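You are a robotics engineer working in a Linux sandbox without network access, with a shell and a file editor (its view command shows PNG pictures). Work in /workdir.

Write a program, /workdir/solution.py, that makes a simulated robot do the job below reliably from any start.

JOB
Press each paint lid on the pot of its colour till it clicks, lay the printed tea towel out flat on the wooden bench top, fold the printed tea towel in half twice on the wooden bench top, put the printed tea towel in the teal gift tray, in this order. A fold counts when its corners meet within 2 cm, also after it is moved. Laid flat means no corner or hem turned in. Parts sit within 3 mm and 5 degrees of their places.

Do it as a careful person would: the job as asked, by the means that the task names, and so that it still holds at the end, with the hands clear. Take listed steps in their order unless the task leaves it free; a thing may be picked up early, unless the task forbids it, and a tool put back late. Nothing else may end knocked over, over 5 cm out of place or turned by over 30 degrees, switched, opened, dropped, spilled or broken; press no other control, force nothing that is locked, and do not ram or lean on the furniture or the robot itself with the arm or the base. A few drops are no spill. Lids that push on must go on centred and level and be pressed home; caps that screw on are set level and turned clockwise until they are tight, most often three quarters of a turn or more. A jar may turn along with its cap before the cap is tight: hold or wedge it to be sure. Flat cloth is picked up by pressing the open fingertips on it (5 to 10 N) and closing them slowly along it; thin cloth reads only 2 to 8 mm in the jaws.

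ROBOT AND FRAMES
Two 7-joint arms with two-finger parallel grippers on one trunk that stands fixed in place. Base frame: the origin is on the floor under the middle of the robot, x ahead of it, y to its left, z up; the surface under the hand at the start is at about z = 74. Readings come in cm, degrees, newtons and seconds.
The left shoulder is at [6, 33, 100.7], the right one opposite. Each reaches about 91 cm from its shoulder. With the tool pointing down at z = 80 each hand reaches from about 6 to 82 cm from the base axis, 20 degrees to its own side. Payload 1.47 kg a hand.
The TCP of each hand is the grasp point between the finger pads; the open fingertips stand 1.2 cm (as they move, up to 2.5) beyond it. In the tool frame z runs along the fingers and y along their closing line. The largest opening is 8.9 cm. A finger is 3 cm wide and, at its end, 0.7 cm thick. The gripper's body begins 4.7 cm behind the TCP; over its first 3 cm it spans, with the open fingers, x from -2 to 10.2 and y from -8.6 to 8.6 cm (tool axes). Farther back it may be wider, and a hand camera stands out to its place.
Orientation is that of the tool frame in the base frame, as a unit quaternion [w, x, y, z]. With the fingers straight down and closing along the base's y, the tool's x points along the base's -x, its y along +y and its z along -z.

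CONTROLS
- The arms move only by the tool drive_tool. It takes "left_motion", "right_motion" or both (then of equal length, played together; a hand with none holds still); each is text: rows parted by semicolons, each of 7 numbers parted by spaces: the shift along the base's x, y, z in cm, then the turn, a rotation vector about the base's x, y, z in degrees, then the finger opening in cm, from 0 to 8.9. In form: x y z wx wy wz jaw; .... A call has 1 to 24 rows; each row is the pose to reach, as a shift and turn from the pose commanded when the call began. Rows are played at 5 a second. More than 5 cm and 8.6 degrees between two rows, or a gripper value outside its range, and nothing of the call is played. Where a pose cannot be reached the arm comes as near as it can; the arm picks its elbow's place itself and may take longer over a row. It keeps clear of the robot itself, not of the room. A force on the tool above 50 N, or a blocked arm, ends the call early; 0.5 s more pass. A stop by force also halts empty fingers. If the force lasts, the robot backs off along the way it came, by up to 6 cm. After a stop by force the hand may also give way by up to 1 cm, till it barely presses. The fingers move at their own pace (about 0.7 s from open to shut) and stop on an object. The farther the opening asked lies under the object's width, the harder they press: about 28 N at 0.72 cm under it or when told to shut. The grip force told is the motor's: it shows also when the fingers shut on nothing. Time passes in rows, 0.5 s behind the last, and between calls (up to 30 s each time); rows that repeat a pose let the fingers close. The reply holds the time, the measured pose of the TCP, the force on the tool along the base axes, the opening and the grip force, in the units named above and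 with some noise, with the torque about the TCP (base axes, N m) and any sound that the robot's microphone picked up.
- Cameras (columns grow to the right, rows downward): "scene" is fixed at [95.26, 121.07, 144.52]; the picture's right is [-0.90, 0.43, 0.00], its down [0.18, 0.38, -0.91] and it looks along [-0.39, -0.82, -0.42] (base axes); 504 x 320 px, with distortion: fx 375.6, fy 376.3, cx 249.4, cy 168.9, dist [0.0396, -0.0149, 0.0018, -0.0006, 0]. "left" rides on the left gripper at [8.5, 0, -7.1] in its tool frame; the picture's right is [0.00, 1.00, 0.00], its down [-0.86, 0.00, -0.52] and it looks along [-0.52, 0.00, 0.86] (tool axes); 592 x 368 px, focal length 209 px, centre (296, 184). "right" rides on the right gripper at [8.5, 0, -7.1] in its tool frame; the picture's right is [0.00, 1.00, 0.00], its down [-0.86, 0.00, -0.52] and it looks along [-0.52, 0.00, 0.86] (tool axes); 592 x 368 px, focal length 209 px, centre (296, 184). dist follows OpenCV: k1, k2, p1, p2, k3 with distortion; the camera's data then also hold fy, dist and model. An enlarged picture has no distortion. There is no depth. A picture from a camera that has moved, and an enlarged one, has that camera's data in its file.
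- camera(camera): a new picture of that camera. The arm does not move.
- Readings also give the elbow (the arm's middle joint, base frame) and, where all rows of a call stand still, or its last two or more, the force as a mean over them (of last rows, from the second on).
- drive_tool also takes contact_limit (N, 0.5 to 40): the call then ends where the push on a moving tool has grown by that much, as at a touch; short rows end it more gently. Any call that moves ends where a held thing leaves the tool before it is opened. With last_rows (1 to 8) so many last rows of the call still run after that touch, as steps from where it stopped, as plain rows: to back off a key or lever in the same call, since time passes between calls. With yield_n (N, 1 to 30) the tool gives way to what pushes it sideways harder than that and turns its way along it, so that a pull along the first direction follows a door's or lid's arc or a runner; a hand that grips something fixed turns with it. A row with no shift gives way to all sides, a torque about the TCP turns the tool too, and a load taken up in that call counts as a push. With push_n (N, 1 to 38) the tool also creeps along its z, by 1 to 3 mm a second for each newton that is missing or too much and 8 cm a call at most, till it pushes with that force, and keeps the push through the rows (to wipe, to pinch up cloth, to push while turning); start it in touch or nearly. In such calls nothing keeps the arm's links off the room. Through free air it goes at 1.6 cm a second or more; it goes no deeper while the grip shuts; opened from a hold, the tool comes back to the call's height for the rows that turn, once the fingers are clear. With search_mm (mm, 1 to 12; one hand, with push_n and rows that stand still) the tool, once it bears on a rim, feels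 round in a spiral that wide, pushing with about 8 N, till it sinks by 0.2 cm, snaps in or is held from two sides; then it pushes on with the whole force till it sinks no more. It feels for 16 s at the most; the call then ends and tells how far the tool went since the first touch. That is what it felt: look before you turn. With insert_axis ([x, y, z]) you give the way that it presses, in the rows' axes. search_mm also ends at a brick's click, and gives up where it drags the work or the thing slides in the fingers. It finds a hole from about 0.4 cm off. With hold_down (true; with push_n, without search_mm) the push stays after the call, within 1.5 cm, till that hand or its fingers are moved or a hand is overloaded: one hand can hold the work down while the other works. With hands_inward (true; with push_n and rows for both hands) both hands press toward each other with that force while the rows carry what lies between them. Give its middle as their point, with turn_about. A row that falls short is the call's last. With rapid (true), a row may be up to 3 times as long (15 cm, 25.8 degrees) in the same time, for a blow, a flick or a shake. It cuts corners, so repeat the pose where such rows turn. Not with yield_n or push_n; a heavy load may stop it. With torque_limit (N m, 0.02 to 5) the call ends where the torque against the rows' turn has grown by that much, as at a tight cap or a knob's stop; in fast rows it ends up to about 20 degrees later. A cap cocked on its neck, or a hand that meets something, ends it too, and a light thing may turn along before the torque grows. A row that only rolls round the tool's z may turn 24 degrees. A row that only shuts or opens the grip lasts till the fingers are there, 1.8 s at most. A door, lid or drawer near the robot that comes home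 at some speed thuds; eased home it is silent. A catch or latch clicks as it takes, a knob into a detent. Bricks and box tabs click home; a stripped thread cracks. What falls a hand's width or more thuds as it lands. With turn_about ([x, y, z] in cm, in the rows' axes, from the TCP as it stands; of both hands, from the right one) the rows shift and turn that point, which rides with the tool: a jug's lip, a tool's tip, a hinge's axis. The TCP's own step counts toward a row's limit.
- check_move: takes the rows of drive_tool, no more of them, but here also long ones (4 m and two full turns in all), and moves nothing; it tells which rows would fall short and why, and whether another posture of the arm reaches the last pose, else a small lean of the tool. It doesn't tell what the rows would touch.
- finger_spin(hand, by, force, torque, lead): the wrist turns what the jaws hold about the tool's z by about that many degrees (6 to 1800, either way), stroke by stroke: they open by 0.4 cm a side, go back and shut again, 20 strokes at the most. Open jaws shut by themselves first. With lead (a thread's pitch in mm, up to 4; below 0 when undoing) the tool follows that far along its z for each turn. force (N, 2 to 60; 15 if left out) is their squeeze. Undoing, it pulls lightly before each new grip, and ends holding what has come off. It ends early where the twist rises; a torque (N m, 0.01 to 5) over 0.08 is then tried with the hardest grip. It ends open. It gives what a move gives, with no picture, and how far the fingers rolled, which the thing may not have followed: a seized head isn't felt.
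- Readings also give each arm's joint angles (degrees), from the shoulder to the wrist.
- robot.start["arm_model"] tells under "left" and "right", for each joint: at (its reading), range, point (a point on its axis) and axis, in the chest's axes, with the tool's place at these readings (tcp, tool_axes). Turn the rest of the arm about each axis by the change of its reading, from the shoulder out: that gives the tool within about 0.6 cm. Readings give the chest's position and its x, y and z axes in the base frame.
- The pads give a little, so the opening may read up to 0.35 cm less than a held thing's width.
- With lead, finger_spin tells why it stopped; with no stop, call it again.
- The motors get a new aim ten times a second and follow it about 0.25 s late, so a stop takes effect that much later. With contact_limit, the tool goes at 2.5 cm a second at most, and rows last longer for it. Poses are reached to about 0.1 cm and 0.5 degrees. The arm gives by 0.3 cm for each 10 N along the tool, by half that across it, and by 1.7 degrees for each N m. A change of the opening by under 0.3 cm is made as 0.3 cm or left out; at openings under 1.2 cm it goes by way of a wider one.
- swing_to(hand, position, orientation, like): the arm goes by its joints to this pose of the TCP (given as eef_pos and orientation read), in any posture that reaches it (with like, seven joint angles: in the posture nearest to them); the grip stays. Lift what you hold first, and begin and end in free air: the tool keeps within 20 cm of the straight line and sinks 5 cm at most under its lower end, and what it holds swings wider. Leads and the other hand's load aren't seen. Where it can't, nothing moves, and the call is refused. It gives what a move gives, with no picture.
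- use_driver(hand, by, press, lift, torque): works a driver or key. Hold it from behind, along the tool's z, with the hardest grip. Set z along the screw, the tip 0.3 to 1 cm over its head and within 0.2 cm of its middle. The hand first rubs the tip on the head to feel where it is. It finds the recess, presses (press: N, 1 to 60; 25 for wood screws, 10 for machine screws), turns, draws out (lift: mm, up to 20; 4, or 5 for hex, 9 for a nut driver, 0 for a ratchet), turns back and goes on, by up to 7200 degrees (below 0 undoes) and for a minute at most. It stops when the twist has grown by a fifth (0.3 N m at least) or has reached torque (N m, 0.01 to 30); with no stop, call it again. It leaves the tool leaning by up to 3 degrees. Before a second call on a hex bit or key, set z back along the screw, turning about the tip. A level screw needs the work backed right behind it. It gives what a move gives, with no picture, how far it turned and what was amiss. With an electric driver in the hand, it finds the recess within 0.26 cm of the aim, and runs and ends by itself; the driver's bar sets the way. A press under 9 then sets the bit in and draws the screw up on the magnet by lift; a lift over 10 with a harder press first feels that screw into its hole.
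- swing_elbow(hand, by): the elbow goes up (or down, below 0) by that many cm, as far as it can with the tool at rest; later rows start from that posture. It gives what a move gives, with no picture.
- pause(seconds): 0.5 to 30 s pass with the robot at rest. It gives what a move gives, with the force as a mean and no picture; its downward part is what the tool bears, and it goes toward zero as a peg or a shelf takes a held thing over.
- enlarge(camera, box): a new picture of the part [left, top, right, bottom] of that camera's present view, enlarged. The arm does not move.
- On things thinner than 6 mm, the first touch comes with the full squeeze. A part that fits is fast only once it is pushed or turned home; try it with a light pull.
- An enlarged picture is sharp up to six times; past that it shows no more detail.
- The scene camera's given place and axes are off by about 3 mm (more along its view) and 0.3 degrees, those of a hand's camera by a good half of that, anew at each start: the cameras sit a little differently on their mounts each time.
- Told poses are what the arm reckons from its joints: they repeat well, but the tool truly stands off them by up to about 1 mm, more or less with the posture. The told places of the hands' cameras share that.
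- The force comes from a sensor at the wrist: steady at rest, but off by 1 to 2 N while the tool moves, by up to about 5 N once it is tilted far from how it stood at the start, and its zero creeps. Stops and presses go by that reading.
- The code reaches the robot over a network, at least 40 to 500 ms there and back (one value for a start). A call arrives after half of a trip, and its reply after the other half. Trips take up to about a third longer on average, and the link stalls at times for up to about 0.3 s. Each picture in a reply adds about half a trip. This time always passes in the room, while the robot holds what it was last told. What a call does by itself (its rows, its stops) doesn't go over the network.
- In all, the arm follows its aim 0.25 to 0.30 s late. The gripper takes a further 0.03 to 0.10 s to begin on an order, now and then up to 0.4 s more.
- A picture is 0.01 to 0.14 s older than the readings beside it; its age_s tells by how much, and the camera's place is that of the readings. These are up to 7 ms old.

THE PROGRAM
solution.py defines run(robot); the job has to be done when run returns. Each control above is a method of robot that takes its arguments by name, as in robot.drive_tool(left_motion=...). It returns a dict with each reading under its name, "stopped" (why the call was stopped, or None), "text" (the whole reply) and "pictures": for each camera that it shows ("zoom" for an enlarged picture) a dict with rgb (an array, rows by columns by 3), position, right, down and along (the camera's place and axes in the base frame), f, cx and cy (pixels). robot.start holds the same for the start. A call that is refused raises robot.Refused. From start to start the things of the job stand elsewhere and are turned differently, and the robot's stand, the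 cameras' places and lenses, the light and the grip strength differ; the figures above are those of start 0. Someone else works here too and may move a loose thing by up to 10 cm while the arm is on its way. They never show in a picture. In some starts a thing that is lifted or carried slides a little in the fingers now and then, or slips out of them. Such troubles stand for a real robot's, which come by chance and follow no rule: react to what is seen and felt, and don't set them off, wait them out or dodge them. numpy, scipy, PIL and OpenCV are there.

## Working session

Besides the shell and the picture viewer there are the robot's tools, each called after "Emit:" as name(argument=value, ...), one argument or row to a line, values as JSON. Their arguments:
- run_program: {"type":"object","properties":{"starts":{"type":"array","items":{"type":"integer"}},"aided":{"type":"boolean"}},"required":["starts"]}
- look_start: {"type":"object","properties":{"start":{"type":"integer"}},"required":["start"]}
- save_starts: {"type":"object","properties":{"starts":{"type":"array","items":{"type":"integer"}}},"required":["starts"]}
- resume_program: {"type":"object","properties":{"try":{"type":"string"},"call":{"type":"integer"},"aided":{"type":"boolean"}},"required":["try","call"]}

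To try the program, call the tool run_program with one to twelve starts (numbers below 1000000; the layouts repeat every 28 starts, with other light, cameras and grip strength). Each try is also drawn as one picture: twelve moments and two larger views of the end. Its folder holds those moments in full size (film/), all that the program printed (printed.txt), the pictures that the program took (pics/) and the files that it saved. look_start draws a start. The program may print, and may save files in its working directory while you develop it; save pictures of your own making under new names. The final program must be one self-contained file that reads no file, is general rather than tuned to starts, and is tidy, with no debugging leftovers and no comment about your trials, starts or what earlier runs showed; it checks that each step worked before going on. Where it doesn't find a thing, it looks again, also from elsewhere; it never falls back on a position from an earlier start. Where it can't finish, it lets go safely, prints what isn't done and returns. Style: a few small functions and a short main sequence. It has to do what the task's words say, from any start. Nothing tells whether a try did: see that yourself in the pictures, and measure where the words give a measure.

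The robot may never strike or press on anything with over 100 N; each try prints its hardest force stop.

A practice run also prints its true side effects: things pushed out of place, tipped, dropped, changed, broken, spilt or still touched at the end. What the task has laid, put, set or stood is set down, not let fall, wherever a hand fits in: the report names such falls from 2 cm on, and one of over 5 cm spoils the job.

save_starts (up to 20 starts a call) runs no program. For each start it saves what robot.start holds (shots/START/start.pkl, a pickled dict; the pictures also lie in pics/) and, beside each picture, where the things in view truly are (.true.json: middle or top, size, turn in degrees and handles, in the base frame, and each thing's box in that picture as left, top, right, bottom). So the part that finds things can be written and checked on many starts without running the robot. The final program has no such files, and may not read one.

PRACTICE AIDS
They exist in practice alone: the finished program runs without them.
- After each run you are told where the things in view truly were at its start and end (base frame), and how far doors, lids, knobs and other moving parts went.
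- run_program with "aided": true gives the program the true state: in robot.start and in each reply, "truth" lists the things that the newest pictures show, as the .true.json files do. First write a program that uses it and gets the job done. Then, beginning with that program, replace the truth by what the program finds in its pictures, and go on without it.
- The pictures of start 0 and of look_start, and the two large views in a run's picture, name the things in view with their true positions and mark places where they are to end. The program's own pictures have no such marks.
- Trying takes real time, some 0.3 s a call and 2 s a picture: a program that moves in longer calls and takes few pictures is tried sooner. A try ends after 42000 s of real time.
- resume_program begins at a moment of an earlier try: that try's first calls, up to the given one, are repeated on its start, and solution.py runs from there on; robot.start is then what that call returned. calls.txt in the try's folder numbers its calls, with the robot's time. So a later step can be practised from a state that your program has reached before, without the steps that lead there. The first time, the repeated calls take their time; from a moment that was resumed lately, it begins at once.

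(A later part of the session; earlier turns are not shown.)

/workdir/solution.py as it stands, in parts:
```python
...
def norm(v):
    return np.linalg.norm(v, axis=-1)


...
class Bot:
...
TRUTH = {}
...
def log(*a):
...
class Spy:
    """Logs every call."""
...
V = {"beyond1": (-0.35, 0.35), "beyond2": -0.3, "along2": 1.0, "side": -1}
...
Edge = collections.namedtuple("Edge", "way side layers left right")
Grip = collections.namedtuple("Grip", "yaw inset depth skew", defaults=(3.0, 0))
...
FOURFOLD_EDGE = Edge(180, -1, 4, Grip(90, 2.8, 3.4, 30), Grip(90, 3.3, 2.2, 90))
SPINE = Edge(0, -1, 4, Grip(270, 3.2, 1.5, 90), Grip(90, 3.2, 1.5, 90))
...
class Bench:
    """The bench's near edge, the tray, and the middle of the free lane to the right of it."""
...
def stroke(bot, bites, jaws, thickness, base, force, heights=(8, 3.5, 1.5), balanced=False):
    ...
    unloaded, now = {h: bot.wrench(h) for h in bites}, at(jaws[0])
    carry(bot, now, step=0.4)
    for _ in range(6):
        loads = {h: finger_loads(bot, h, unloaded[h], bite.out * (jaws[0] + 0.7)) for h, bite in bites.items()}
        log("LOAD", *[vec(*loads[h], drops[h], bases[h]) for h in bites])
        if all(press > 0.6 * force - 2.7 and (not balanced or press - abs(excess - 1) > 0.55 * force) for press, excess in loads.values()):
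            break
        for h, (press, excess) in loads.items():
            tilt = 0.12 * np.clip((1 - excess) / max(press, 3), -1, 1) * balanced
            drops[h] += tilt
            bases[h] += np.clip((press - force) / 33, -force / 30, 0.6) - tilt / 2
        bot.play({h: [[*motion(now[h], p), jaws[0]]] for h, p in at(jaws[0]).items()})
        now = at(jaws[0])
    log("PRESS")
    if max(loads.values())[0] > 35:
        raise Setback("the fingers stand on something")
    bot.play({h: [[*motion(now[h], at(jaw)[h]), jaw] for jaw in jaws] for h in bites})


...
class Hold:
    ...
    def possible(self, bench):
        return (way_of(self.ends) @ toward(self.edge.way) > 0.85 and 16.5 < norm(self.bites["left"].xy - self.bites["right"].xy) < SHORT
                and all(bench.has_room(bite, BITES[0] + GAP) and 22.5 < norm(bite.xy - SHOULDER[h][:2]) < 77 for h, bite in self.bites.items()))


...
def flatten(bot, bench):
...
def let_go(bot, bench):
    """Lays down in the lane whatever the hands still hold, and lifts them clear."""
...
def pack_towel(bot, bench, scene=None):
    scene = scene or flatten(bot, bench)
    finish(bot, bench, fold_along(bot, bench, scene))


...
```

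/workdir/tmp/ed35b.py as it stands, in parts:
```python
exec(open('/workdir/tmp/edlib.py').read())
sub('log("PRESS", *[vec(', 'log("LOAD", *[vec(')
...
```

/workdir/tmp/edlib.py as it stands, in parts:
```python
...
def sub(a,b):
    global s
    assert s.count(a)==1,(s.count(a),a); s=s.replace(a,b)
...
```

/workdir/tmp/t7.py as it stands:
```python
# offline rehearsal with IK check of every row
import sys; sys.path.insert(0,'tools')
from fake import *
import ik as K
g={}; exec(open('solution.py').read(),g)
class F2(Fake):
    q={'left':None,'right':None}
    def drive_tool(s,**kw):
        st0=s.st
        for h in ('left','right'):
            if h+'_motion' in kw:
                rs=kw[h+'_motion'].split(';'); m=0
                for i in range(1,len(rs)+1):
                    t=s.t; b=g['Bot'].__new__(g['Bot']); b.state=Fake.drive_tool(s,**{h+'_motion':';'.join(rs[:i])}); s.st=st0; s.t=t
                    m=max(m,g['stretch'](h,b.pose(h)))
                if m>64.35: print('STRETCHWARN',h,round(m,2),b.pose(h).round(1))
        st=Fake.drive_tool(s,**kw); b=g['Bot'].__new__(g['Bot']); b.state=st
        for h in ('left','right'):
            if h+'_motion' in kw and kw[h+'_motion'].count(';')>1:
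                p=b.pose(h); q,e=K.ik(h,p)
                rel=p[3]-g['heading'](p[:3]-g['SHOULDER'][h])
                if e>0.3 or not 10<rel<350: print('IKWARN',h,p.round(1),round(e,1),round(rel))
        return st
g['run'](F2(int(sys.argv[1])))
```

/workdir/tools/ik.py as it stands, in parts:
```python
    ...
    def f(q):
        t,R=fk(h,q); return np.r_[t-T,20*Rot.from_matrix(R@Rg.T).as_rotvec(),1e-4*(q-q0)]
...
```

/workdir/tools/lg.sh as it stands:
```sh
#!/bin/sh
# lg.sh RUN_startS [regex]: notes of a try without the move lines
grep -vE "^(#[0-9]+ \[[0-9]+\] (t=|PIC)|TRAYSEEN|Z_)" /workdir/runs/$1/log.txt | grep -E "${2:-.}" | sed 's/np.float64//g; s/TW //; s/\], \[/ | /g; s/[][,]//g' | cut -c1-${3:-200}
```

```bash
cd /workdir; sed -n 420,540p src/cloth.py; cat src/e9.py; cat src/devcloth.py; cat src/dev.py
```

```text
            return edge


def flatten(bot, bench):
    passes = 0
    for turn in range(10):
        scene = bench.overview()
        edge = passes < 3 and loose_edge(bench, scene)
        log("VIEW_flat", turn, scene.lies_flat(), edge and edge.way, scene.cloth.sum() * 0.04 / 1680, TW(), [(np.round(c.xy, 1).tolist(), round(c.flaw, 2)) for c in scene.corners(1)])
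        if passes and scene.lies_flat() and Hold(SINGLE_EDGE, scene.ends(scene.axis(Y))).possible(bench):
            return scene
        LATE(bot)
        passes = passes + 1 if edge else 0
        if edge:
            take_edge(bot, bench, scene, edge)
            yaws = {"left": edge.left.yaw, "right": edge.right.yaw}
            comb_out(bot, bench, yaws, pull_taut(bot, bench, yaws, SHORT - edge.left.inset - edge.right.inset)[0])
        else:
            take_diagonal(bot, bench, scene)
            take_ear(bot, bench)
            span, twist = pull_taut(bot, bench, CROSSWISE, SHORT - 2)
            comb_out(bot, bench, FACING | {"left": 90 if twist < 0 and span > 25 else 270}, span)
    raise Setback("the towel does not lie flat")


def lay_edge(bot, hold, middle, across, side, height, steps):
    bites = hold.bites_for(middle, across, side)
    set_down(bot, hold.poses(middle, across, side, height), side * right_of(across))
    zoom(bot, HANDS, "down")
    log("DOWN", *[bot.pose(h)[:3] for h in HANDS], TW())
    release(bot, {h: bite.out for h, bite in bites.items()}, steps)
    zoom(bot, HANDS, "loose")
    log("LOOSE", TW())
    if hold.edge.layers == 2:
        stroke(bot, {h: b._replace(xy=b.xy - 2.8 * b.out) for h, b in bites.items()}, np.arange(1.3, 6, 0.5), -0.12, height - 0.35, 7, (4, 1.5))
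    carry(bot, hold.poses(middle, across, side, 5), hold.poses(middle, across, side, 10))
    bot.look("left"); bot.look("right")
    log("LAID", TW())


def turn_over(bot, bench, scene, edge, low, high, arc, level):
    """Lifts the edge toward the opposite one, whose middle is first drawn within these bounds. Returns the hold and the ends of the lower half."""
    ends = scene.ends(scene.axis(toward(edge.way)), -edge.side)
    across, hold = way_of(ends), take_edge(bot, bench, scene, edge)
    ends += ends.mean(0).clip(low, high) - ends.mean(0)
    carry(bot, *(hold.poses(ends.mean(0) - right_of(across) * back, across, side, height) for back, height, side in arc), step=2.8)
    ends = bench.ends_below(ends, 1, level, 8.5)
    log("TAILS", *ends, norm(ends[0] - ends[1]) - hold.length, TW())
    if abs(norm(ends[0] - ends[1]) - hold.length) > 3:
        raise Setback("the lower half is out of shape")
    return hold, ends


def fold_along(bot, bench, scene):
    """Turns the near half over onto the far one."""
    arc = (29, 26, 0), (22, 20.5, 0), (14, 13, 0)
    hold, ends = turn_over(bot, bench, scene, SINGLE_EDGE, None, (max(bench.edge + 28, 55), bench.tray[1] - 40), arc, 0.4)
    ends += np.outer(V["beyond1"], right_of(way_of(ends)))
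    middle, across = ends.mean(0), way_of(ends)
    carry(bot, hold.poses(middle - right_of(across) * 6, across, 1, 7), step=2.8)
    lay_edge(bot, hold, middle, across, 1, 0.95, PAT_DOWN)
    return bench.close_view(middle - X * LONG / 4)


def fold_across(bot, bench, scene):
    """Turns the left half over onto the right one."""
    arc = (25, 13, 0), (16, 12, 0), (10, 9, 0.4), (6, 7, 0.7)
    hold, ends = turn_over(bot, bench, scene, V["double"], (0, min(-12, bench.tray[1] - 37)), None, arc, 1.1)
    across = way_of(ends)
    middle = ends[0] + across * (V["along2"] - hold.length / 2) + right_of(across) * V["beyond2"]
    lay_edge(bot, hold, middle, across, 1, 0.88, LET_FALL)
    return bench.close_view(middle + Y * SHORT / 4)


def put_in_tray(bot, bench, scene):
    """Lifts the folded towel by its open side, so that the corners are held together, and lays it in with its fold first."""
    hold, across = take_edge(bot, bench, scene, V["fourfold"]), bench.tray_way
    start, angle, far = hold.ends.mean(0) + (9 if hold.edge.way else 2) * Y, nearest_turn(heading(way_of(hold.ends)), 90), right_of(across)
    way = (0, 0.1, 11), (0.05, 0.25, 17), (0.2, 0.45, 21), (0.5, 0.7, 22), (1, 1, 22)
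    carry(bot, *(hold.poses(start + (bench.tray + 10 * far - start) * gone, toward(angle + (90 - angle) * turned), -1, z) for gone, turned, z in way), step=3.5)
    bot.look("scene"); bot.look("left"); bot.look("right"); log("HUNG", TW())
    descent = (10, 16.5), (5, 15), (1, 12), (-2.5, 8), (-5, 5.5)
    carry(bot, *(hold.poses(bench.tray + far * ahead, across, -1, z) for ahead, z in descent), step=2)
    lay_edge(bot, hold, bench.tray - 9 * far, across, -1, 1.3, LET_FALL)


def let_go(bot, bench):
    """Lays down in the lane whatever the hands still hold, and lifts them clear."""
    for h in HANDS:
        bot.relax(h)
    holding = [h for h in HANDS if bot.jaw[h] == 0 and bot.width(h) > 0.08]
    if holding and max(bot.pose(h)[2] for h in holding) > TOP + 8:
        middle = np.mean([bot.pose(h)[:2] for h in HANDS], 0)
        spread = {h: (bot.pose(h)[:2] - middle) * min(1, 45 / apart(bot)) for h in HANDS}
        bot.follow({h: [reachable(h, pose(vec(bench.edge + ahead, bench.lane + 3) + spread[h], TOP + height, bot.pose(h)[3]))
                        for ahead, height in ((16, 42), (36, 25), (36, 5))] for h in HANDS})
    bot.fingers(HANDS, 4)
    for h in sorted(HANDS, key=lambda h: -bot.pose(h)[0]):
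        clear = raised(bot.pose(h), max(0, TOP + 14 - bot.pose(h)[2]))
        bot.go(h, *(reachable(h, clear + vec(0, SIDE[h] * aside, 0, 0, 0, 0)) for aside in (0, 10)))


V.update(double=DOUBLE_EDGE, fourfold=FOURFOLD_EDGE)


def pack_towel(bot, bench, scene=None):
    scene = scene or flatten(bot, bench)
    finish(bot, bench, fold_along(bot, bench, scene))


def finish(bot, bench, scene):
    put_in_tray(bot, bench, fold_across(bot, bench, scene))
    carry(bot, over("left", bench.tray + (0, 2), 22, 270) | over("right", (bench.edge + 20, bench.lane - 5), 24), jaw=OPEN)
    bot.look("left"); log("END", TW())

STARTS = [281, 284, 287, 293, 300, 304, 305, 307, 309, 312, 315, 321]

def main(robot):
    bot = Bot(Spy(robot))
    k = STARTS.index(START) if START in STARTS else 0
    V.update(double=DOUBLE_EDGE._replace(left=Grip(270, INSET, (1.9, 2.6)[k % 2])),
             fourfold=FOURFOLD_EDGE._replace(right=Grip(90, INSET, (2.2, 3.0)[k // 2 % 2])),
             side=(-1, -1, 1)[k % 3])
    log("VARIANT", V)
    bench = Bench(bot)
    log("BENCH", bench.edge, bench.lane, TRUTH["wooden bench top"]["top"][0] - 40)
    for _ in range(5):
        try:
            scene = flatten(bot, bench)
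            break
        except Setback as trouble:
            log("SETBACK", trouble, [f.name for f in _tb.extract_tb(trouble.__traceback__)][2:])
            let_go(bot, bench)
    try:
        pack_towel(bot, bench, scene)
    except Setback as trouble:
        log("SETBACK", trouble, [f.name for f in _tb.extract_tb(trouble.__traceback__)][2:])
        let_go(bot, bench)


def run(robot):
    try:
        main(robot)
    except Exception:
        log(_tb.format_exc())


V = {"beyond1": (-0.35, 0.35), "beyond2": -0.3, "along2": 1.0, "side": -1}


def TW():
    t = TRUTH.get("printed tea towel", {})
    if "own_corners" not in t:
        return ""
    c = np.array(t["own_corners"])
    return "TW " + " ".join("(%.1f %.1f %.1f)" % (p[0], p[1], p[2] - 74) for p in c) + " xy %.1f xyz %.1f open %s top %.1f" % (
        norm((c[:, None] - c)[..., :2]).max(), norm(c[:, None] - c).max(), t.get("lies_open"), t["top_z"] - 74)


def DIST(p):
    return norm(np.array(TRUTH.get("printed tea towel", {}).get("own_corners", [[0, 0, 0]])) - p[:3]).round(1)


def zoom(bot, hands, tag):
    for h in hands:
        bot.look(h, (166, 130, 426, 292))
    log("Z_" + tag, *[bot.width(h) for h in hands])


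def GOOD_ENOUGH(turn):
    return turn >= 3 and TRUTH.get("printed tea towel", {}).get("lies_open", 0) >= 0.93


def LATE(bot):
    if _time.time() - getattr(bot.robot, "t0", 1e18) > CAP[0] - 1500:
        raise TimeoutError("late")


import os as _os, time as _time, json as _json, traceback as _tb
try:
    START = int(_os.getcwd().split("start")[-1].split("_")[0])
except ValueError:
    START = -1
TRUTH = {}
CAP = [4800]


def log(*a):
    a = [np.round(x, 2).tolist() if isinstance(x, (np.ndarray, float, np.floating)) else x for x in a]
    if START < 0:
        print(*a)
        return
    with open("log.txt", "a") as f:
        print(*a, file=f)


class Spy:
    """Logs every call."""
    def __init__(self, robot):
        self._r = robot
        self.start = robot.start
        self.n = 0
        self.k = 0
        self.t0 = _time.time()
        TRUTH.update({t["name"]: t for t in robot.start.get("truth", [])})
        self.Refused = robot.Refused

    def __getattr__(self, name):
        f = getattr(self._r, name)

        def call(**kw):
            if _time.time() - self.t0 > CAP[0]:
                raise TimeoutError("cap")
            try:
                rep = f(**kw)
            except Exception as e:
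                log("EXC", name, kw, repr(e))
                raise
            self.n += 1
            TRUTH.update({t["name"]: t for t in rep.get("truth", [])})
            head = "#%d [%.0f]" % (self.n, _time.time() - self.t0)
            if name in ("camera", "enlarge"):
                tw = {t["name"]: t for t in rep.get("truth", [])}.get("printed tea towel", {})
                log(head, "PIC", self.k, *kw.values(), tw.get("own_corners", ""), tw.get("lies_open", ""), tw.get("top_z", ""))
                if "truth" in rep:
                    _json.dump(rep["truth"], open("truth%03d.json" % self.k, "w"))
                self.k += 1
            elif "time_s" in rep:
                b = Bot.__new__(Bot); b.state = rep
                hs = [h for h in HANDS if h + "_motion" in kw or kw.get("hand") == h]
                known = ("eef_pos", "orientation", "wrist_force", "ft_torque", "width", "finger_force", "joint angles", "elbow", "mean force", "joints allow")
                extra = [l for l in rep["text"].split("\n") if not l.startswith(("chest", "time_s", "stopped")) and not any(k in l.split(":")[0] for k in known)]
                log(head, "t=%.1f" % rep["time_s"], "" if name == "drive_tool" else name,
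                    *["%s n=%d %s F%s w%.2f j7=%d |" % (h[0], kw.get(h + "_motion", "").count(";") + 1, np.round(b.pose(h), 2).tolist(), b.force(h).tolist(), b.width(h), rep[h + "_joint angles"][6]) for h in hs],
                    {k: v for k, v in kw.items() if "motion" not in k} or "", (rep["stopped"] or "")[:160], extra or "")
            return rep
        return call
```

```bash
cd /workdir; cat src/base.py src/geom.py src/clothsee.py; cat tools/mk.sh; cat tmp/edlib.py
```

```text
import collections
import contextlib
import itertools

import cv2
import numpy as np
from scipy import ndimage as ndi
from scipy.spatial.transform import Rotation as Rot

HANDS = ("left", "right")
OTHER = {"left": "right", "right": "left"}
SIDE = {"left": 1.0, "right": -1.0}
SHOULDER = {"left": np.array([6.0, 33.0, 100.7]), "right": np.array([6.0, -33.0, 100.7])}
OPEN = 8.9
TOP = 74.0
TIP = 2.45
STRAIGHT = 23.0
DOWN = Rot.from_matrix(np.diag([-1.0, 1.0, -1.0]))


def vec(*a):
    return np.array(a, float)


def norm(v):
    return np.linalg.norm(v, axis=-1)


def unit(v):
    return v / max(norm(v), 1e-9)


def heading(v):
    return np.degrees(np.arctan2(v[1], v[0]))


def toward(angle):
    return vec(np.cos(np.radians(angle)), np.sin(np.radians(angle)))


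def nearest_turn(angle, near, period=360):
    return near + (angle - near + period / 2) % period - period / 2


def tip_length(jaw):
    """How far the fingertips stand beyond the TCP at this opening."""
    return np.sqrt(5.5 ** 2 - (jaw / 2 - 0.9) ** 2) - 3.0


def pose(xy, z, yaw=180.0, lean=(0.0, 0.0)):
    """Fingertip place, turn about the tool and the lean of the fingers (degrees toward base x and y)."""
    return vec(xy[0], xy[1], z, yaw, lean[0], lean[1])


def rotation(p):
    return Rot.from_rotvec([p[5], -p[4], 0], degrees=True) * Rot.from_euler("z", p[3], degrees=True) * DOWN


def pointing(p):
    tilt = np.radians(norm(p[4:]))
    return vec(*(unit(p[4:]) * np.sin(tilt)), -np.cos(tilt))


def advance(p, distance):
    return p + vec(*(distance * pointing(p)), 0, 0, 0)


def tcp(p):
    return advance(p, -TIP)[:3]


def stretch(hand, p):
    """Distance from shoulder to wrist; the straight arm spans 64.9 cm."""
    z = pointing(p)
    v = p[:3] - (24.7 + TIP) * z - SHOULDER[hand]
    return np.hypot(v @ z, norm(v - (v @ z) * z) - 7.6)


def reachable(hand, p, limit=62.5):
    """The pose, leaning toward or away from the shoulder as far as it takes to reach it."""
    p = p.copy()
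    out = p[:2] - SHOULDER[hand][:2]
    p[4:] -= unit(out) * max(0, 19 - norm(out) - 0.5 * (p[2] - TOP)) / 0.3
    for _ in range(40):
        if stretch(hand, p) > limit:
            p[4:] += 2 * unit(out)
    return p


def motion(a, b):
    """Shift of the TCP and rotation vector that lead from one pose to another."""
    return vec(*(tcp(b) - tcp(a)), *(rotation(b) * rotation(a).inv()).as_rotvec(degrees=True))


def subdivided(paths, step, turn):
    """The hands' paths in equally many short steps."""
    dense = {h: path[:1] for h, path in paths.items()}
    for legs in zip(*(zip(path, path[1:]) for path in paths.values())):
        n = int(max(max(norm(b[:3] - a[:3]) / step, norm(tcp(b) - tcp(a)) / 4.7, norm(b[3:] - a[3:]) / turn) for a, b in legs)) + 1
        while max(norm(motion(p, p + (b - a) / n)[3:]) for a, b in legs for p in (a, b - (b - a) / n)) > turn + 0.4:
            n += 1
        for h, (a, b) in zip(paths, legs):
            dense[h] += list(np.linspace(a, b, n + 1)[1:])
    return dense


class Setback(Exception):
    """A step did not work; the scene has to be looked at again."""


class Bot:
    def __init__(self, robot):
        self.robot = robot
        self.state = robot.start
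        self.jaw = {h: min(OPEN, robot.start[h + "_width"]) if robot.start[h + "_finger_force"] < 3 else 0.0 for h in HANDS}

    def pose(self, h):
        w, x, y, z = self.state[h + "_orientation"]
        turn = Rot.from_quat([x, y, z, w])
        z = turn.apply([0, 0, 1])
        lean = unit(z[:2]) * np.degrees(np.arccos(np.clip(-z[2], -1, 1)))
        ahead = (Rot.from_rotvec([lean[1], -lean[0], 0], degrees=True).inv() * turn).apply([-1, 0, 0])
        tip = vec(*self.state[h + "_eef_pos"]) + TIP * z
        wound = 180 + SIDE[h] * self.state[h + "_joint angles"][6] + heading(tip - SHOULDER[h])
        return pose(tip, tip[2], nearest_turn(heading(ahead), wound), lean)

    def force(self, h):
        return vec(*self.state[h + "_wrist_force"])

    def wrench(self, h):
        return vec(*self.force(h), *self.state[h + "_ft_torque"])

    def width(self, h):
        return self.state[h + "_width"]

    def heard(self, *sounds):
        return any(s in line for line in self.state["text"].splitlines() if line.startswith("heard") for s in sounds)

    def play(self, rows, **options):
        text = {h + "_motion": "; ".join(" ".join("%.3f" % v for v in r) for r in rs) for h, rs in rows.items()}
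        self.state = self.robot.drive_tool(**text, **options)
        self.jaw.update({h: rs[-1][6] for h, rs in rows.items()})
        return self.state

    def follow(self, paths, jaw=None, step=4.5, turn=8.0, **options):
        """Moves the hands together through their lists of poses, and goes on where an elbow was only late in making way."""
        ahead = subdivided({h: [self.pose(h), *path] for h, path in paths.items()}, step, turn)
        jaws = self.jaw | (jaw if isinstance(jaw, dict) else {} if jaw is None else dict.fromkeys(paths, jaw))
        delays = 0
        while len(next(iter(ahead.values()))) > 1:
            if self.play({h: [[*motion(ps[0], p), jaws[h]] for p in ps[1:25]] for h, ps in ahead.items()}, **options)["stopped"]:
                break
            if not self.misses({h: ps[:25][-1] for h, ps in ahead.items()}):
                ahead = {h: ps[24:] for h, ps in ahead.items()}
            elif "meet the other arm" in self.state["text"] and delays < 3:
                done = np.argmin(sum(norm(np.array(ps[:-1][:24])[:, :3] - self.pose(h)[:3]) for h, ps in ahead.items()))
                ahead = subdivided({h: [self.pose(h), *ps[done + 1:]] for h, ps in ahead.items()}, step, turn)
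                delays += 1
            else:
                break
        return self.state

    def misses(self, poses):
        return any(norm(self.pose(h)[:3] - p[:3]) > 2.5 for h, p in poses.items())

    def go(self, h, *poses, **kw):
        return self.follow({h: poses}, **kw)

    def settle(self, h, goal):
        for _ in range(4):
            if norm(self.pose(h)[:2] - goal[:2]) > 0.04:
                self.go(h, goal)

    def shift(self, h, by, **kw):
        return self.go(h, self.pose(h) + vec(*by, 0, 0, 0), **kw)

    def fingers(self, hands, *jaws, **options):
        return self.play({h: [[0, 0, 0, 0, 0, 0, j] for j in jaws] for h in hands}, **options)

    def relax(self, h):
        """Brings the elbow up; in free air also back, if it has bent through the straight posture or wound round the shoulder."""
        joints = vec(*self.state[h + "_joint angles"])
        like = joints + max(0, STRAIGHT - joints[3]) * vec(0, -1.1, 0, 2, 0, -0.9, 0)
        if abs(joints[2]) > 100:
            like[:3] = joints[0] + joints[2], like[1] * np.cos(np.radians(joints[2])), 0
        with contextlib.suppress(self.robot.Refused):
            if any(like != joints) and self.pose(h)[2] > TOP + 7:
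                log("RELAX", h, joints)
                self.state = self.robot.swing_to(hand=h, position=self.state[h + "_eef_pos"], orientation=self.state[h + "_orientation"], like=like.tolist())
        with contextlib.suppress(self.robot.Refused):
            self.state = self.robot.swing_elbow(hand=h, by=15)

    def look(self, cam, box=None):
        if box is None:
            return self.robot.camera(camera=cam)["pictures"][cam]
        return self.robot.enlarge(camera=cam, box=[int(round(b)) for b in box])["pictures"]["zoom"]


def project(pic, points):
    d = np.asarray(points, float) - pic["position"]
    depth = np.maximum(d @ pic["along"], 1e-3)
    return np.stack([pic["cx"] + pic["f"] * (d @ pic["right"]) / depth,
                     pic["cy"] + pic["f"] * (d @ pic["down"]) / depth], -1) - 0.5


def locate(pic, pixels, z):
    """Where the rays of these pixels meet the level plane at height z."""
    px = np.asarray(pixels, float) + 0.5
    ray = (pic["along"] + (px[..., :1] - pic["cx"]) / pic["f"] * pic["right"]
           + (px[..., 1:] - pic["cy"]) / pic["f"] * pic["down"])
    return pic["position"] + ray * (z - pic["position"][2]) / np.minimum(ray[..., 2:], -1e-3)


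def sample(image, pixels):
    px = np.float32(pixels)
    return cv2.remap(image, px[..., 0], px[..., 1], cv2.INTER_LINEAR)


def lab(rgb):
    return cv2.cvtColor(np.float32(rgb) / 255, cv2.COLOR_RGB2Lab)


class Plan:
    """A picture redrawn as seen from above on the level z; rows run along x, columns along y."""

    def __init__(self, pic, z, low, high, cell):
        self.low, self.cell = np.asarray(low, float), cell
        x, y = np.meshgrid(*(np.arange(a, b, cell) for a, b in zip(low, high)), indexing="ij")
        self.xy = np.dstack([x, y])
        px = project(pic, np.dstack([x, y, np.full(x.shape, z)]))
        self.rgb = sample(np.float32(pic["rgb"]), px)
        self.seen = sample(np.ones(pic["rgb"].shape[:2], np.float32), px) > 0.99

    def around(self, image, radius):
        """The image's values at this distance from each cell, in 16 directions."""
        shifts = [toward(a) * radius / self.cell for a in np.arange(16) * 22.5]
        return np.array([cv2.warpAffine(image, np.float32([[1, 0, -v], [0, 1, -u]]), image.shape[1::-1]) for u, v in shifts])

    def peaks(self, score, least, apart):
        """Cells where the score peaks, the best one last."""
        top = (score == ndi.maximum_filter(score, int(2 * apart / self.cell))) & (score > least)
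        return sorted(zip(*np.nonzero(top)), key=lambda i: score[i])


def maximise(score, guess, spread, rounds=12, count=300):
    """Cross-entropy search; score rates a whole array of candidates at once."""
    random = np.random.default_rng(0)
    best, cover = np.asarray(guess, float), np.diag(np.square(spread, dtype=float))
    for _ in range(rounds):
        tries = np.vstack([best, random.multivariate_normal(best, cover, count)])
        elite = tries[np.argsort(-score(tries))[:count // 8]]
        cover = 0.3 * cover + 0.7 * np.cov(elite.T)
        best = elite[0]
    return best


LONG, SHORT = 48.0, 35.0
STARS = np.array([(2.67 + 10.67 * i, 3.5 + 7 * j) for i in range(2) for j in range(2)])
HEARTS = np.array([(8, 7), (8, 14), (18.67, 7)])
TRAY_SIZE, TRAY_HEIGHT = vec(22.5, 30), 3.5
BENCH_AREA = (10, -70), (105, 75)
Corner = collections.namedtuple("Corner", "xy long short flaw")


def largest(mask, weight=None):
    """The connected part of the mask that holds the most weight."""
    parts, count = ndi.label(mask)
    totals = ndi.sum(mask if weight is None else weight, parts, range(1, count + 1))
    return parts == 1 + np.argmax(totals) if count and max(totals) > 0 else mask & False


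def flooded(rgb, inside, outside):
    """The inside, grown up to the sharpest edges that part it from the outside."""
    return cv2.watershed(np.uint8(rgb), np.int32(np.where(inside, 2, outside))) == 2


def shades(rgb):
    return np.moveaxis(np.log(cv2.GaussianBlur(np.float32(rgb), (0, 0), 0.8) + 5), -1, 0)


def wood_colour(pic):
    """Warmth (red over blue) and blue of the bench top, which is the warmest large thing in the picture."""
    r, g, b = shades(pic["rgb"])
    brown = (r > 4.3) & (abs(r - b - 0.42) < 0.22) & (abs(r - g - 0.24) < 0.12)
    if not brown.any():
        raise Setback("the bench is not to be seen")
    wood = brown & (r - b > np.percentile((r - b)[brown], 90) - 0.12)
    return np.median((r - b)[wood]), np.median(b[wood])


class Scene(Plan):
    """Wood, tray and towel as one picture shows them on the level z."""

    def __init__(self, pic, z=TOP, area=BENCH_AREA, cell=0.2):
        super().__init__(pic, z, *area, cell)
        r, g, b = shades(self.rgb)
        warmth, blue = wood_colour(pic)
        self.clear = self.seen & (np.maximum(r, b) > 4.3)
        self.wood = self.clear & (r - b > warmth - 0.15) & (r - g < 0.45)
        self.teal = self.seen & (g - r > 0.35) & (b - g < 0.3)
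        stars = self.clear & (b - g > 0.2) & (b - r > 0.3) & (g - r < 1.3 * (b - g))
        hearts = self.clear & (r - g > 0.4) & (r - g > 2.8 * (g - b))
        blue = np.median(b[self.wood]) if self.wood.mean() > 0.1 else blue
        paleness = np.where(self.clear & (r - b < warmth - 0.1) & (g - r < 0.2), (warmth - r + b).clip(max=0.4) + b - blue, 0)
        pale, marks = paleness > 0.8, stars | hearts
        sure = ndi.binary_closing(pale | marks, iterations=2)
        cloth = ndi.binary_opening(sure | flooded(self.rgb, sure, paleness < 0.25) & (paleness > 0.45), iterations=2)
        self.printed = pale & ndi.maximum_filter(marks, int(5 / cell))
        self.cloth = ndi.binary_fill_holes(largest(cloth, self.printed))
        self.stars, self.hearts = self.middles(self.clear & (b - g > 0.12) & (b - r > 0.18)), self.middles(hearts)

    def middles(self, marks):
        _, _, stats, middles = cv2.connectedComponentsWithStats(np.uint8(marks & self.cloth))
        return self.low + self.cell * middles[1:, ::-1][stats[1:, -1] * self.cell ** 2 > 1.3]

    def area(self):
        return self.cloth.sum() * self.cell ** 2

    def points(self):
        if self.area() < 4:
            raise Setback("the towel is not to be seen")
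        return self.xy[self.cloth]

    def farthest(self, direction):
        return self.points()[np.argmax(self.points() @ direction)]

    def axis(self, near):
        """The way of the outline's sides that is nearest to this one."""
        return toward(nearest_turn(cv2.minAreaRect(np.float32(self.points()))[2], heading(near), 90))

    def at(self, mask, xy):
        return ndi.map_coordinates(mask, ((np.atleast_2d(xy) - self.low) / self.cell).T, order=0)

    def cover(self, xy, radius):
        return (self.cloth | self.printed)[norm(self.xy - xy) < radius].mean()

    def corner(self, u, v, near=None):
        """The corner of the outline between the sides that face u and v."""
        points = self.points()
        points = points[norm(points - (self.farthest(u + v) if near is None else near)) < 3.5]
        return u * np.percentile(points @ u, 98) + v * np.percentile(points @ v, 98)

    def ends(self, across, side=-1):
        """The left and right end of the side that runs this way and faces to its left (-1) or right (1)."""
        return np.array([self.corner(side * right_of(across), SIDE[h] * across) for h in HANDS])

    def frames(self):
        """For each star, taken as a corner star, the corner that the print implies and the ways of its long and short edge."""
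        for star, heart, turn in itertools.product(self.stars, self.hearts, (1, -1)):
            if 5.2 < norm(heart - star) < 7.4:
                angle = heading(heart - star) - turn * heading(HEARTS[0] - STARS[0])
                axes = np.array([toward(angle), toward(angle + 90 * turn)])
                pairs = [(due, min(seen - star, key=lambda mark: norm(mark - due)))
                         for marks, seen in ((STARS[1:], self.stars), (HEARTS, self.hearts)) for due in (marks - STARS[0]) @ axes]
                angle += np.mean([nearest_turn(heading(mark) - heading(due), 0) for due, mark in pairs if norm(mark - due) < 1.7])
                axes = np.array([toward(angle), toward(angle + 90 * turn)])
                yield star - STARS[0] @ axes, axes

    def flaw(self, xy, axes):
        """How much the outline differs from a square corner here; the tip weighs most."""
        spots = np.mgrid[-3:5:0.25, -3:5:0.25].reshape(2, -1).T
        depth, places = spots.min(1), xy + spots @ axes
        wrong = np.where(depth > 0, ~self.at(self.cloth, places), self.at(self.cloth | ~self.seen, places))
        return np.sum(wrong * (abs(depth) > 0.6) / (1 + norm(spots) / 2)) / 16

    def corners(self, limit=0.25):
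        """The towel's own corners that lie open on the bench."""
        found = []
        for c in sorted((Corner(xy, *axes, self.flaw(xy, axes)) for xy, axes in self.frames()), key=lambda c: c.flaw):
            if c.flaw < limit and all(norm(c.xy - f.xy) > 6 for f in found):
                found.append(c._replace(xy=self.corner(-c.long, -c.short, c.xy)))
        return found

    def tips(self):
        """The four ends of the outline's diagonals, in order round it."""
        return np.array([self.farthest(toward(heading(self.axis((1, 0))) + a)) for a in (45, 135, 225, 315)])

    def lies_flat(self):
        """Whether the whole print shows, with full sides and a margin beyond each corner star."""
        if len(self.stars) < 25 or self.area() < LONG * SHORT:
            return False
        sides = list(zip(self.tips(), np.roll(self.tips(), -1, 0), (LONG, SHORT, LONG, SHORT)))
        gaps = ndi.distance_transform_edt(~self.cloth) * self.cell
        return all(norm(a - b) > full - 2 and self.at(gaps, np.linspace(a, b)).max() < 1.6 and norm(self.stars - a).min() > 2.8 for a, b, full in sides)
#!/bin/sh
cd /workdir/src && cat base.py geom.py dev.py lidsee.py lids.py clothsee.py devcloth.py cloth.py $1.py > ../solution.py
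import re
p='/workdir/src/cloth.py'; s=open(p).read()
def sub(a,b):
    global s
    assert s.count(a)==1,(s.count(a),a); s=s.replace(a,b)
def block(a,b,new):
    global s
    i=s.index(a); j=s.index(b,i) if b else len(s); s=s[:i]+new+s[j:]
```

```bash
cd /workdir; ls runs | tail -8; tools/lg.sh $(ls runs | grep ^036 | head -1) "LOAD|PRESS|NOTE" 200 | head -60; cat src/e21.py
```

```text
034_start309
034_start312
034_start315
034_start321
035_start13
035_start27
035_start7
036_start13
LOAD -0.2 -0.99 0.21 0.05 -0.3 -0.8 0.21 0.05
LOAD 2.3 0.91 0.29 -0.39 6.3 4.32 0.28 -0.39
LOAD 5.2 3.72 0.29 -0.72 7.8 4.0 0.22 -0.56
LOAD 6.4 5.18 0.23 -0.92 8.6 5.82 0.17 -0.69
LOAD 8.5 1.0 0.15 -1.08 11.2 1.57 0.11 -0.79
PRESS
LOAD 0.8 -2.29 -0.2 0.05 2.8 -2.08 -0.2 0.05
LOAD 5.4 -6.01 -0.08 -0.38 8.0 -7.51 -0.08 -0.32
LOAD 8.4 -2.06 0.04 -0.67 9.2 1.8 0.04 -0.53
LOAD 9.2 -1.01 0.08 -0.83 12.0 -2.4 0.03 -0.64
PRESS

def run(robot):
    try:
        bot = Bot(Spy(robot))
        hold = Hold(DOUBLE_EDGE, np.array([[60., -8], [36, -8]]))
        carry(bot, above(hold.bites, 10), jaw=OPEN)
        for t in (0.21, -0.2):
            stroke(bot, hold.bites, (4.4, 3.9), t, 0, 13, (5.5, 3, 1.5), True)
            log(bot.state["text"])
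        carry(bot, above(hold.bites, 10), jaw=OPEN)
    except Exception:
        log(_tb.format_exc())
```

```bash
cd /workdir; cut -c1-260 runs/036_start13/log.txt | head -60
```

```text
#1 [13] t=5.3  l n=23 [57.23, -9.91, 83.97, 89.68, 0.24, -0.08] F[-1.2, 2.3, 0.0] w8.88 j7=-58 | r n=23 [38.85, -11.38, 83.99, 178.97, -0.11, 0.34] F[1.6, -2.4, 0.8] w8.88 j7=33 |   
#2 [17] t=6.8  l n=4 [59.34, -10.07, 75.52, 90.49, -3.08, 0.15] F[-0.3, -0.1, 0.6] w4.40 j7=-58 | r n=4 [38.73, -8.76, 75.51, 181.15, 0.14, -2.86] F[0.5, -0.2, 0.3] w4.35 j7=40 |   
#3 [21] t=8.3  l n=4 [59.4, -10.0, 74.08, 90.0, -2.67, 0.08] F[-0.1, -0.2, 0.4] w4.40 j7=-59 | r n=4 [38.86, -9.07, 74.08, 180.0, 0.0, -2.86] F[0.1, -0.2, 0.0] w4.35 j7=41 |   
LOAD [-0.2, -0.99, 0.21, 0.05] [-0.3, -0.8, 0.21, 0.05]
#4 [23] t=9.2  l n=1 [59.5, -10.0, 73.97, 90.0, -3.56, 0.0] F[-0.7, 0.2, 2.9] w4.40 j7=-59 | r n=1 [38.89, -8.91, 74.01, 180.34, 0.13, -3.55] F[-1.8, 1.0, 6.6] w4.45 j7=43 |   
LOAD [2.3, 0.91, 0.29, -0.39] [6.3, 4.32, 0.28, -0.39]
#5 [26] t=10.1  l n=1 [59.63, -10.0, 73.9, 90.0, -3.16, -0.08] F[0.2, 1.0, 5.8] w4.45 j7=-59 | r n=1 [38.85, -8.76, 73.92, 180.11, 0.23, -2.52] F[-2.7, 2.1, 8.1] w4.48 j7=42 |   
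LOAD [5.2, 3.72, 0.29, -0.72] [7.8, 4.0, 0.22, -0.56]
#6 [28] t=11.0  l n=1 [59.78, -9.97, 73.82, 90.16, -2.35, -0.08] F[1.1, 1.3, 7.0] w4.48 j7=-59 | r n=1 [38.88, -8.68, 73.84, 180.34, 0.01, -1.95] F[-2.9, 2.2, 8.9] w4.51 j7=40 |   
LOAD [6.4, 5.18, 0.23, -0.92] [8.6, 5.82, 0.17, -0.69]
#7 [32] t=11.9  l n=1 [59.78, -9.99, 73.74, 90.08, -1.21, -0.24] F[1.7, 1.5, 9.1] w4.48 j7=-59 | r n=1 [38.89, -8.71, 73.82, 180.11, 0.12, -1.37] F[-2.3, 1.7, 11.5] w4.51 j7=40 |   
LOAD [8.5, 1.0, 0.15, -1.08] [11.2, 1.57, 0.11, -0.79]
PRESS
#8 [37] t=13.5  l n=2 [59.62, -10.0, 73.89, 89.84, -1.3, -0.16] F[1.7, 2.1, 9.9] w3.97 j7=-59 | r n=2 [38.9, -8.84, 73.94, 180.11, 0.12, -1.03] F[-3.8, 3.1, 13.5] w4.08 j7=39 |   
time_s: 13.5
left_eef_pos: [59.68, -9.99, 76.34]
left_orientation: [-0.009, -0.706, 0.708, 0.007]
left_wrist_force: [1.7, 2.1, 9.9]
left_ft_torque: [0.12, -0.23, 0.02]
left_width: 3.97
left_finger_force: 1.5
left_joint angles: [47.4, 60.8, -16.5, 59.1, 17.1, 63.2, -59.2]
left_elbow: [26.1, 13.41, 110.61]
right_eef_pos: [38.9, -8.8, 76.39]
right_orientation: [0.009, 1.0, 0.001, 0.001]
right_wrist_force: [-3.8, 3.1, 13.5]
right_ft_torque: [0.33, 0.22, 0.07]
right_width: 4.08
right_finger_force: 2.9
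right_joint angles: [32.4, 12.0, 3.9, 141.4, -3.8, 27.2, 39.4]
right_elbow: [15.32, -26.69, 128.28]
left joints allow a turn about the tool's z of: [130.0, -160.0]
right joints allow a turn about the tool's z of: [180.0, -260.0]
chest position: [-0.04, 0.02, 100.71]
chest axes: [[1.0, 0.0, 0.0004], [0.0, 1.0, -0.0002], [-0.0004, 0.0002, 1.0]]
#9 [41] t=15.1  l n=4 [58.98, -10.02, 74.48, 90.16, 1.78, 0.16] F[-0.1, -0.3, 0.4] w4.35 j7=-58 | r n=4 [38.71, -9.53, 74.59, 179.66, -0.34, 1.83] F[0.2, 0.2, 0.1] w4.35 j7=33 |   
#10 [44] t=16.3  l n=3 [59.32, -9.98, 73.94, 90.16, 2.19, -0.08] F[-0.2, -0.2, 1.2] w4.40 j7=-58 | r n=3 [38.82, -8.92, 74.02, 180.11, 0.11, 2.64] F[-0.1, 0.2, 2.9] w4.35 j7=32 |   
LOAD [0.8, -2.29, -0.2, 0.05] [2.8, -2.08, -0.2, 0.05]
#11 [48] t=17.2  l n=1 [59.37, -10.01, 73.87, 90.0, 0.97, -0.16] F[-2.1, -0.3, 5.8] w4.45 j7=-59 | r n=1 [38.83, -8.87, 73.95, 180.0, 0.23, 1.03] F[-2.1, -0.7, 8.1] w4.45 j7=36 |   
LOAD [5.4, -6.01, -0.08, -0.38] [8.0, -7.51, -0.08, -0.32]
#12 [50] t=18.1  l n=1 [59.48, -10.03, 73.8, 90.08, -0.24, -0.08] F[-2.0, 1.9, 8.8] w4.45 j7=-59 | r n=1 [38.82, -8.83, 73.89, 180.0, 0.23, -0.34] F[-2.0, -0.8, 9.3] w4.48 j7=38 |   
LOAD [8.4, -2.06, 0.04, -0.67] [9.2, 1.8, 0.04, -0.53]
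#13 [53] t=19.1  l n=1 [59.56, -10.01, 73.79, 90.16, -0.65, -0.33] F[-1.8, 0.2, 9.6] w4.48 j7=-59 | r n=1 [38.82, -8.84, 73.88, 180.0, 0.11, -0.46] F[-2.3, -1.7, 12.1] w4.48 j7=38 |   
LOAD [9.2, -1.01, 0.08, -0.83] [12.0, -2.4, 0.03, -0.64]
PRESS
#14 [59] t=20.7  l n=2 [59.49, -10.01, 73.86, 90.08, -0.32, -0.16] F[1.3, 0.7, 9.0] w4.00 j7=-59 | r n=2 [38.87, -8.79, 73.94, 180.34, 0.11, 0.23] F[-1.7, 3.7, 9.5] w3.97 j7=37 |   
time_s: 20.7
left_eef_pos: [59.5, -10.0, 76.31]
left_orientation: [0.003, 0.708, -0.707, -0.001]
left_wrist_force: [1.3, 0.7, 9.0]
left_ft_torque: [0.19, -0.27, -0.03]
left_width: 4.0
left_finger_force: 1.4
left_joint angles: [48.9, 59.7, -18.0, 61.8, 18.2, 61.2, -59.4]
left_elbow: [25.51, 13.11, 111.2]
right_eef_pos: [38.87, -8.8, 76.39]
right_orientation: [-0.002, 1.0, 0.003, 0.001]
right_wrist_force: [-1.7, 3.7, 9.5]
right_ft_torque: [0.13, 0.25, -0.01]
right_width: 3.97
```

```bash
cd /workdir; cat > tmp/ed.py <<'EOF'
exec(open('/workdir/tmp/edlib.py').read())
sub("tilt = 0.12 * np.clip((1 - excess) / max(press, 3), -1, 1) * balanced", "tilt = 0.12 * np.clip((1 - excess) / press, -1, 1) if balanced and press > 3 else 0")
sub("np.clip((press - force) / 33, -force / 30, 0.6)", "np.clip((press - force) / 18, -force / 25, 0.6)")
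sub("and 16.5 < norm(", "and 15.5 < norm(")
open(p,'w').write(s)
EOF
python tmp/ed.py
cat > src/e9.py <<'EOF'

STARTS = [328, 332, 333, 335, 337, 340, 343, 349, 356, 360, 361, 363]

def main(robot):
    bot = Bot(Spy(robot))
    k = STARTS.index(START) if START in STARTS else 0
    V.update(beyond2=0, along2=0.3, fourfold=(FOURFOLD_EDGE, SPINE)[k % 2])
    if k in (2, 5, 9):
        V.update(double=Edge(0, -1, 2, Grip(270, 5.0, 3.4), Grip(270, 2.0, 3.2)), beyond2=-0.3, along2=0.8)
    log("VARIANT", V)
    bench = Bench(bot)
    log("BENCH", bench.edge, bench.lane, TRUTH["wooden bench top"]["top"][0] - 40)
    for _ in range(5):
        try:
            scene = flatten(bot, bench)
            break
        except Setback as trouble:
            log("SETBACK", trouble, [f.name for f in _tb.extract_tb(trouble.__traceback__)][2:])
            let_go(bot, bench)
    try:
        pack_towel(bot, bench, scene)
    except Setback as trouble:
        log("SETBACK", trouble, [f.name for f in _tb.extract_tb(trouble.__traceback__)][2:])
        let_go(bot, bench)


def run(robot):
    try:
        main(robot)
    except Exception:
        log(_tb.format_exc())
EOF
tools/mk.sh dry; python tmp/t7.py 0 | grep -E "WARN|DONE|Error|Setback|File" | head; tools/mk.sh e9; python -c "import ast;ast.parse(open('solution.py').read())"; rm -rf src_037; cp -r src src_037
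```

```text
DONE
```

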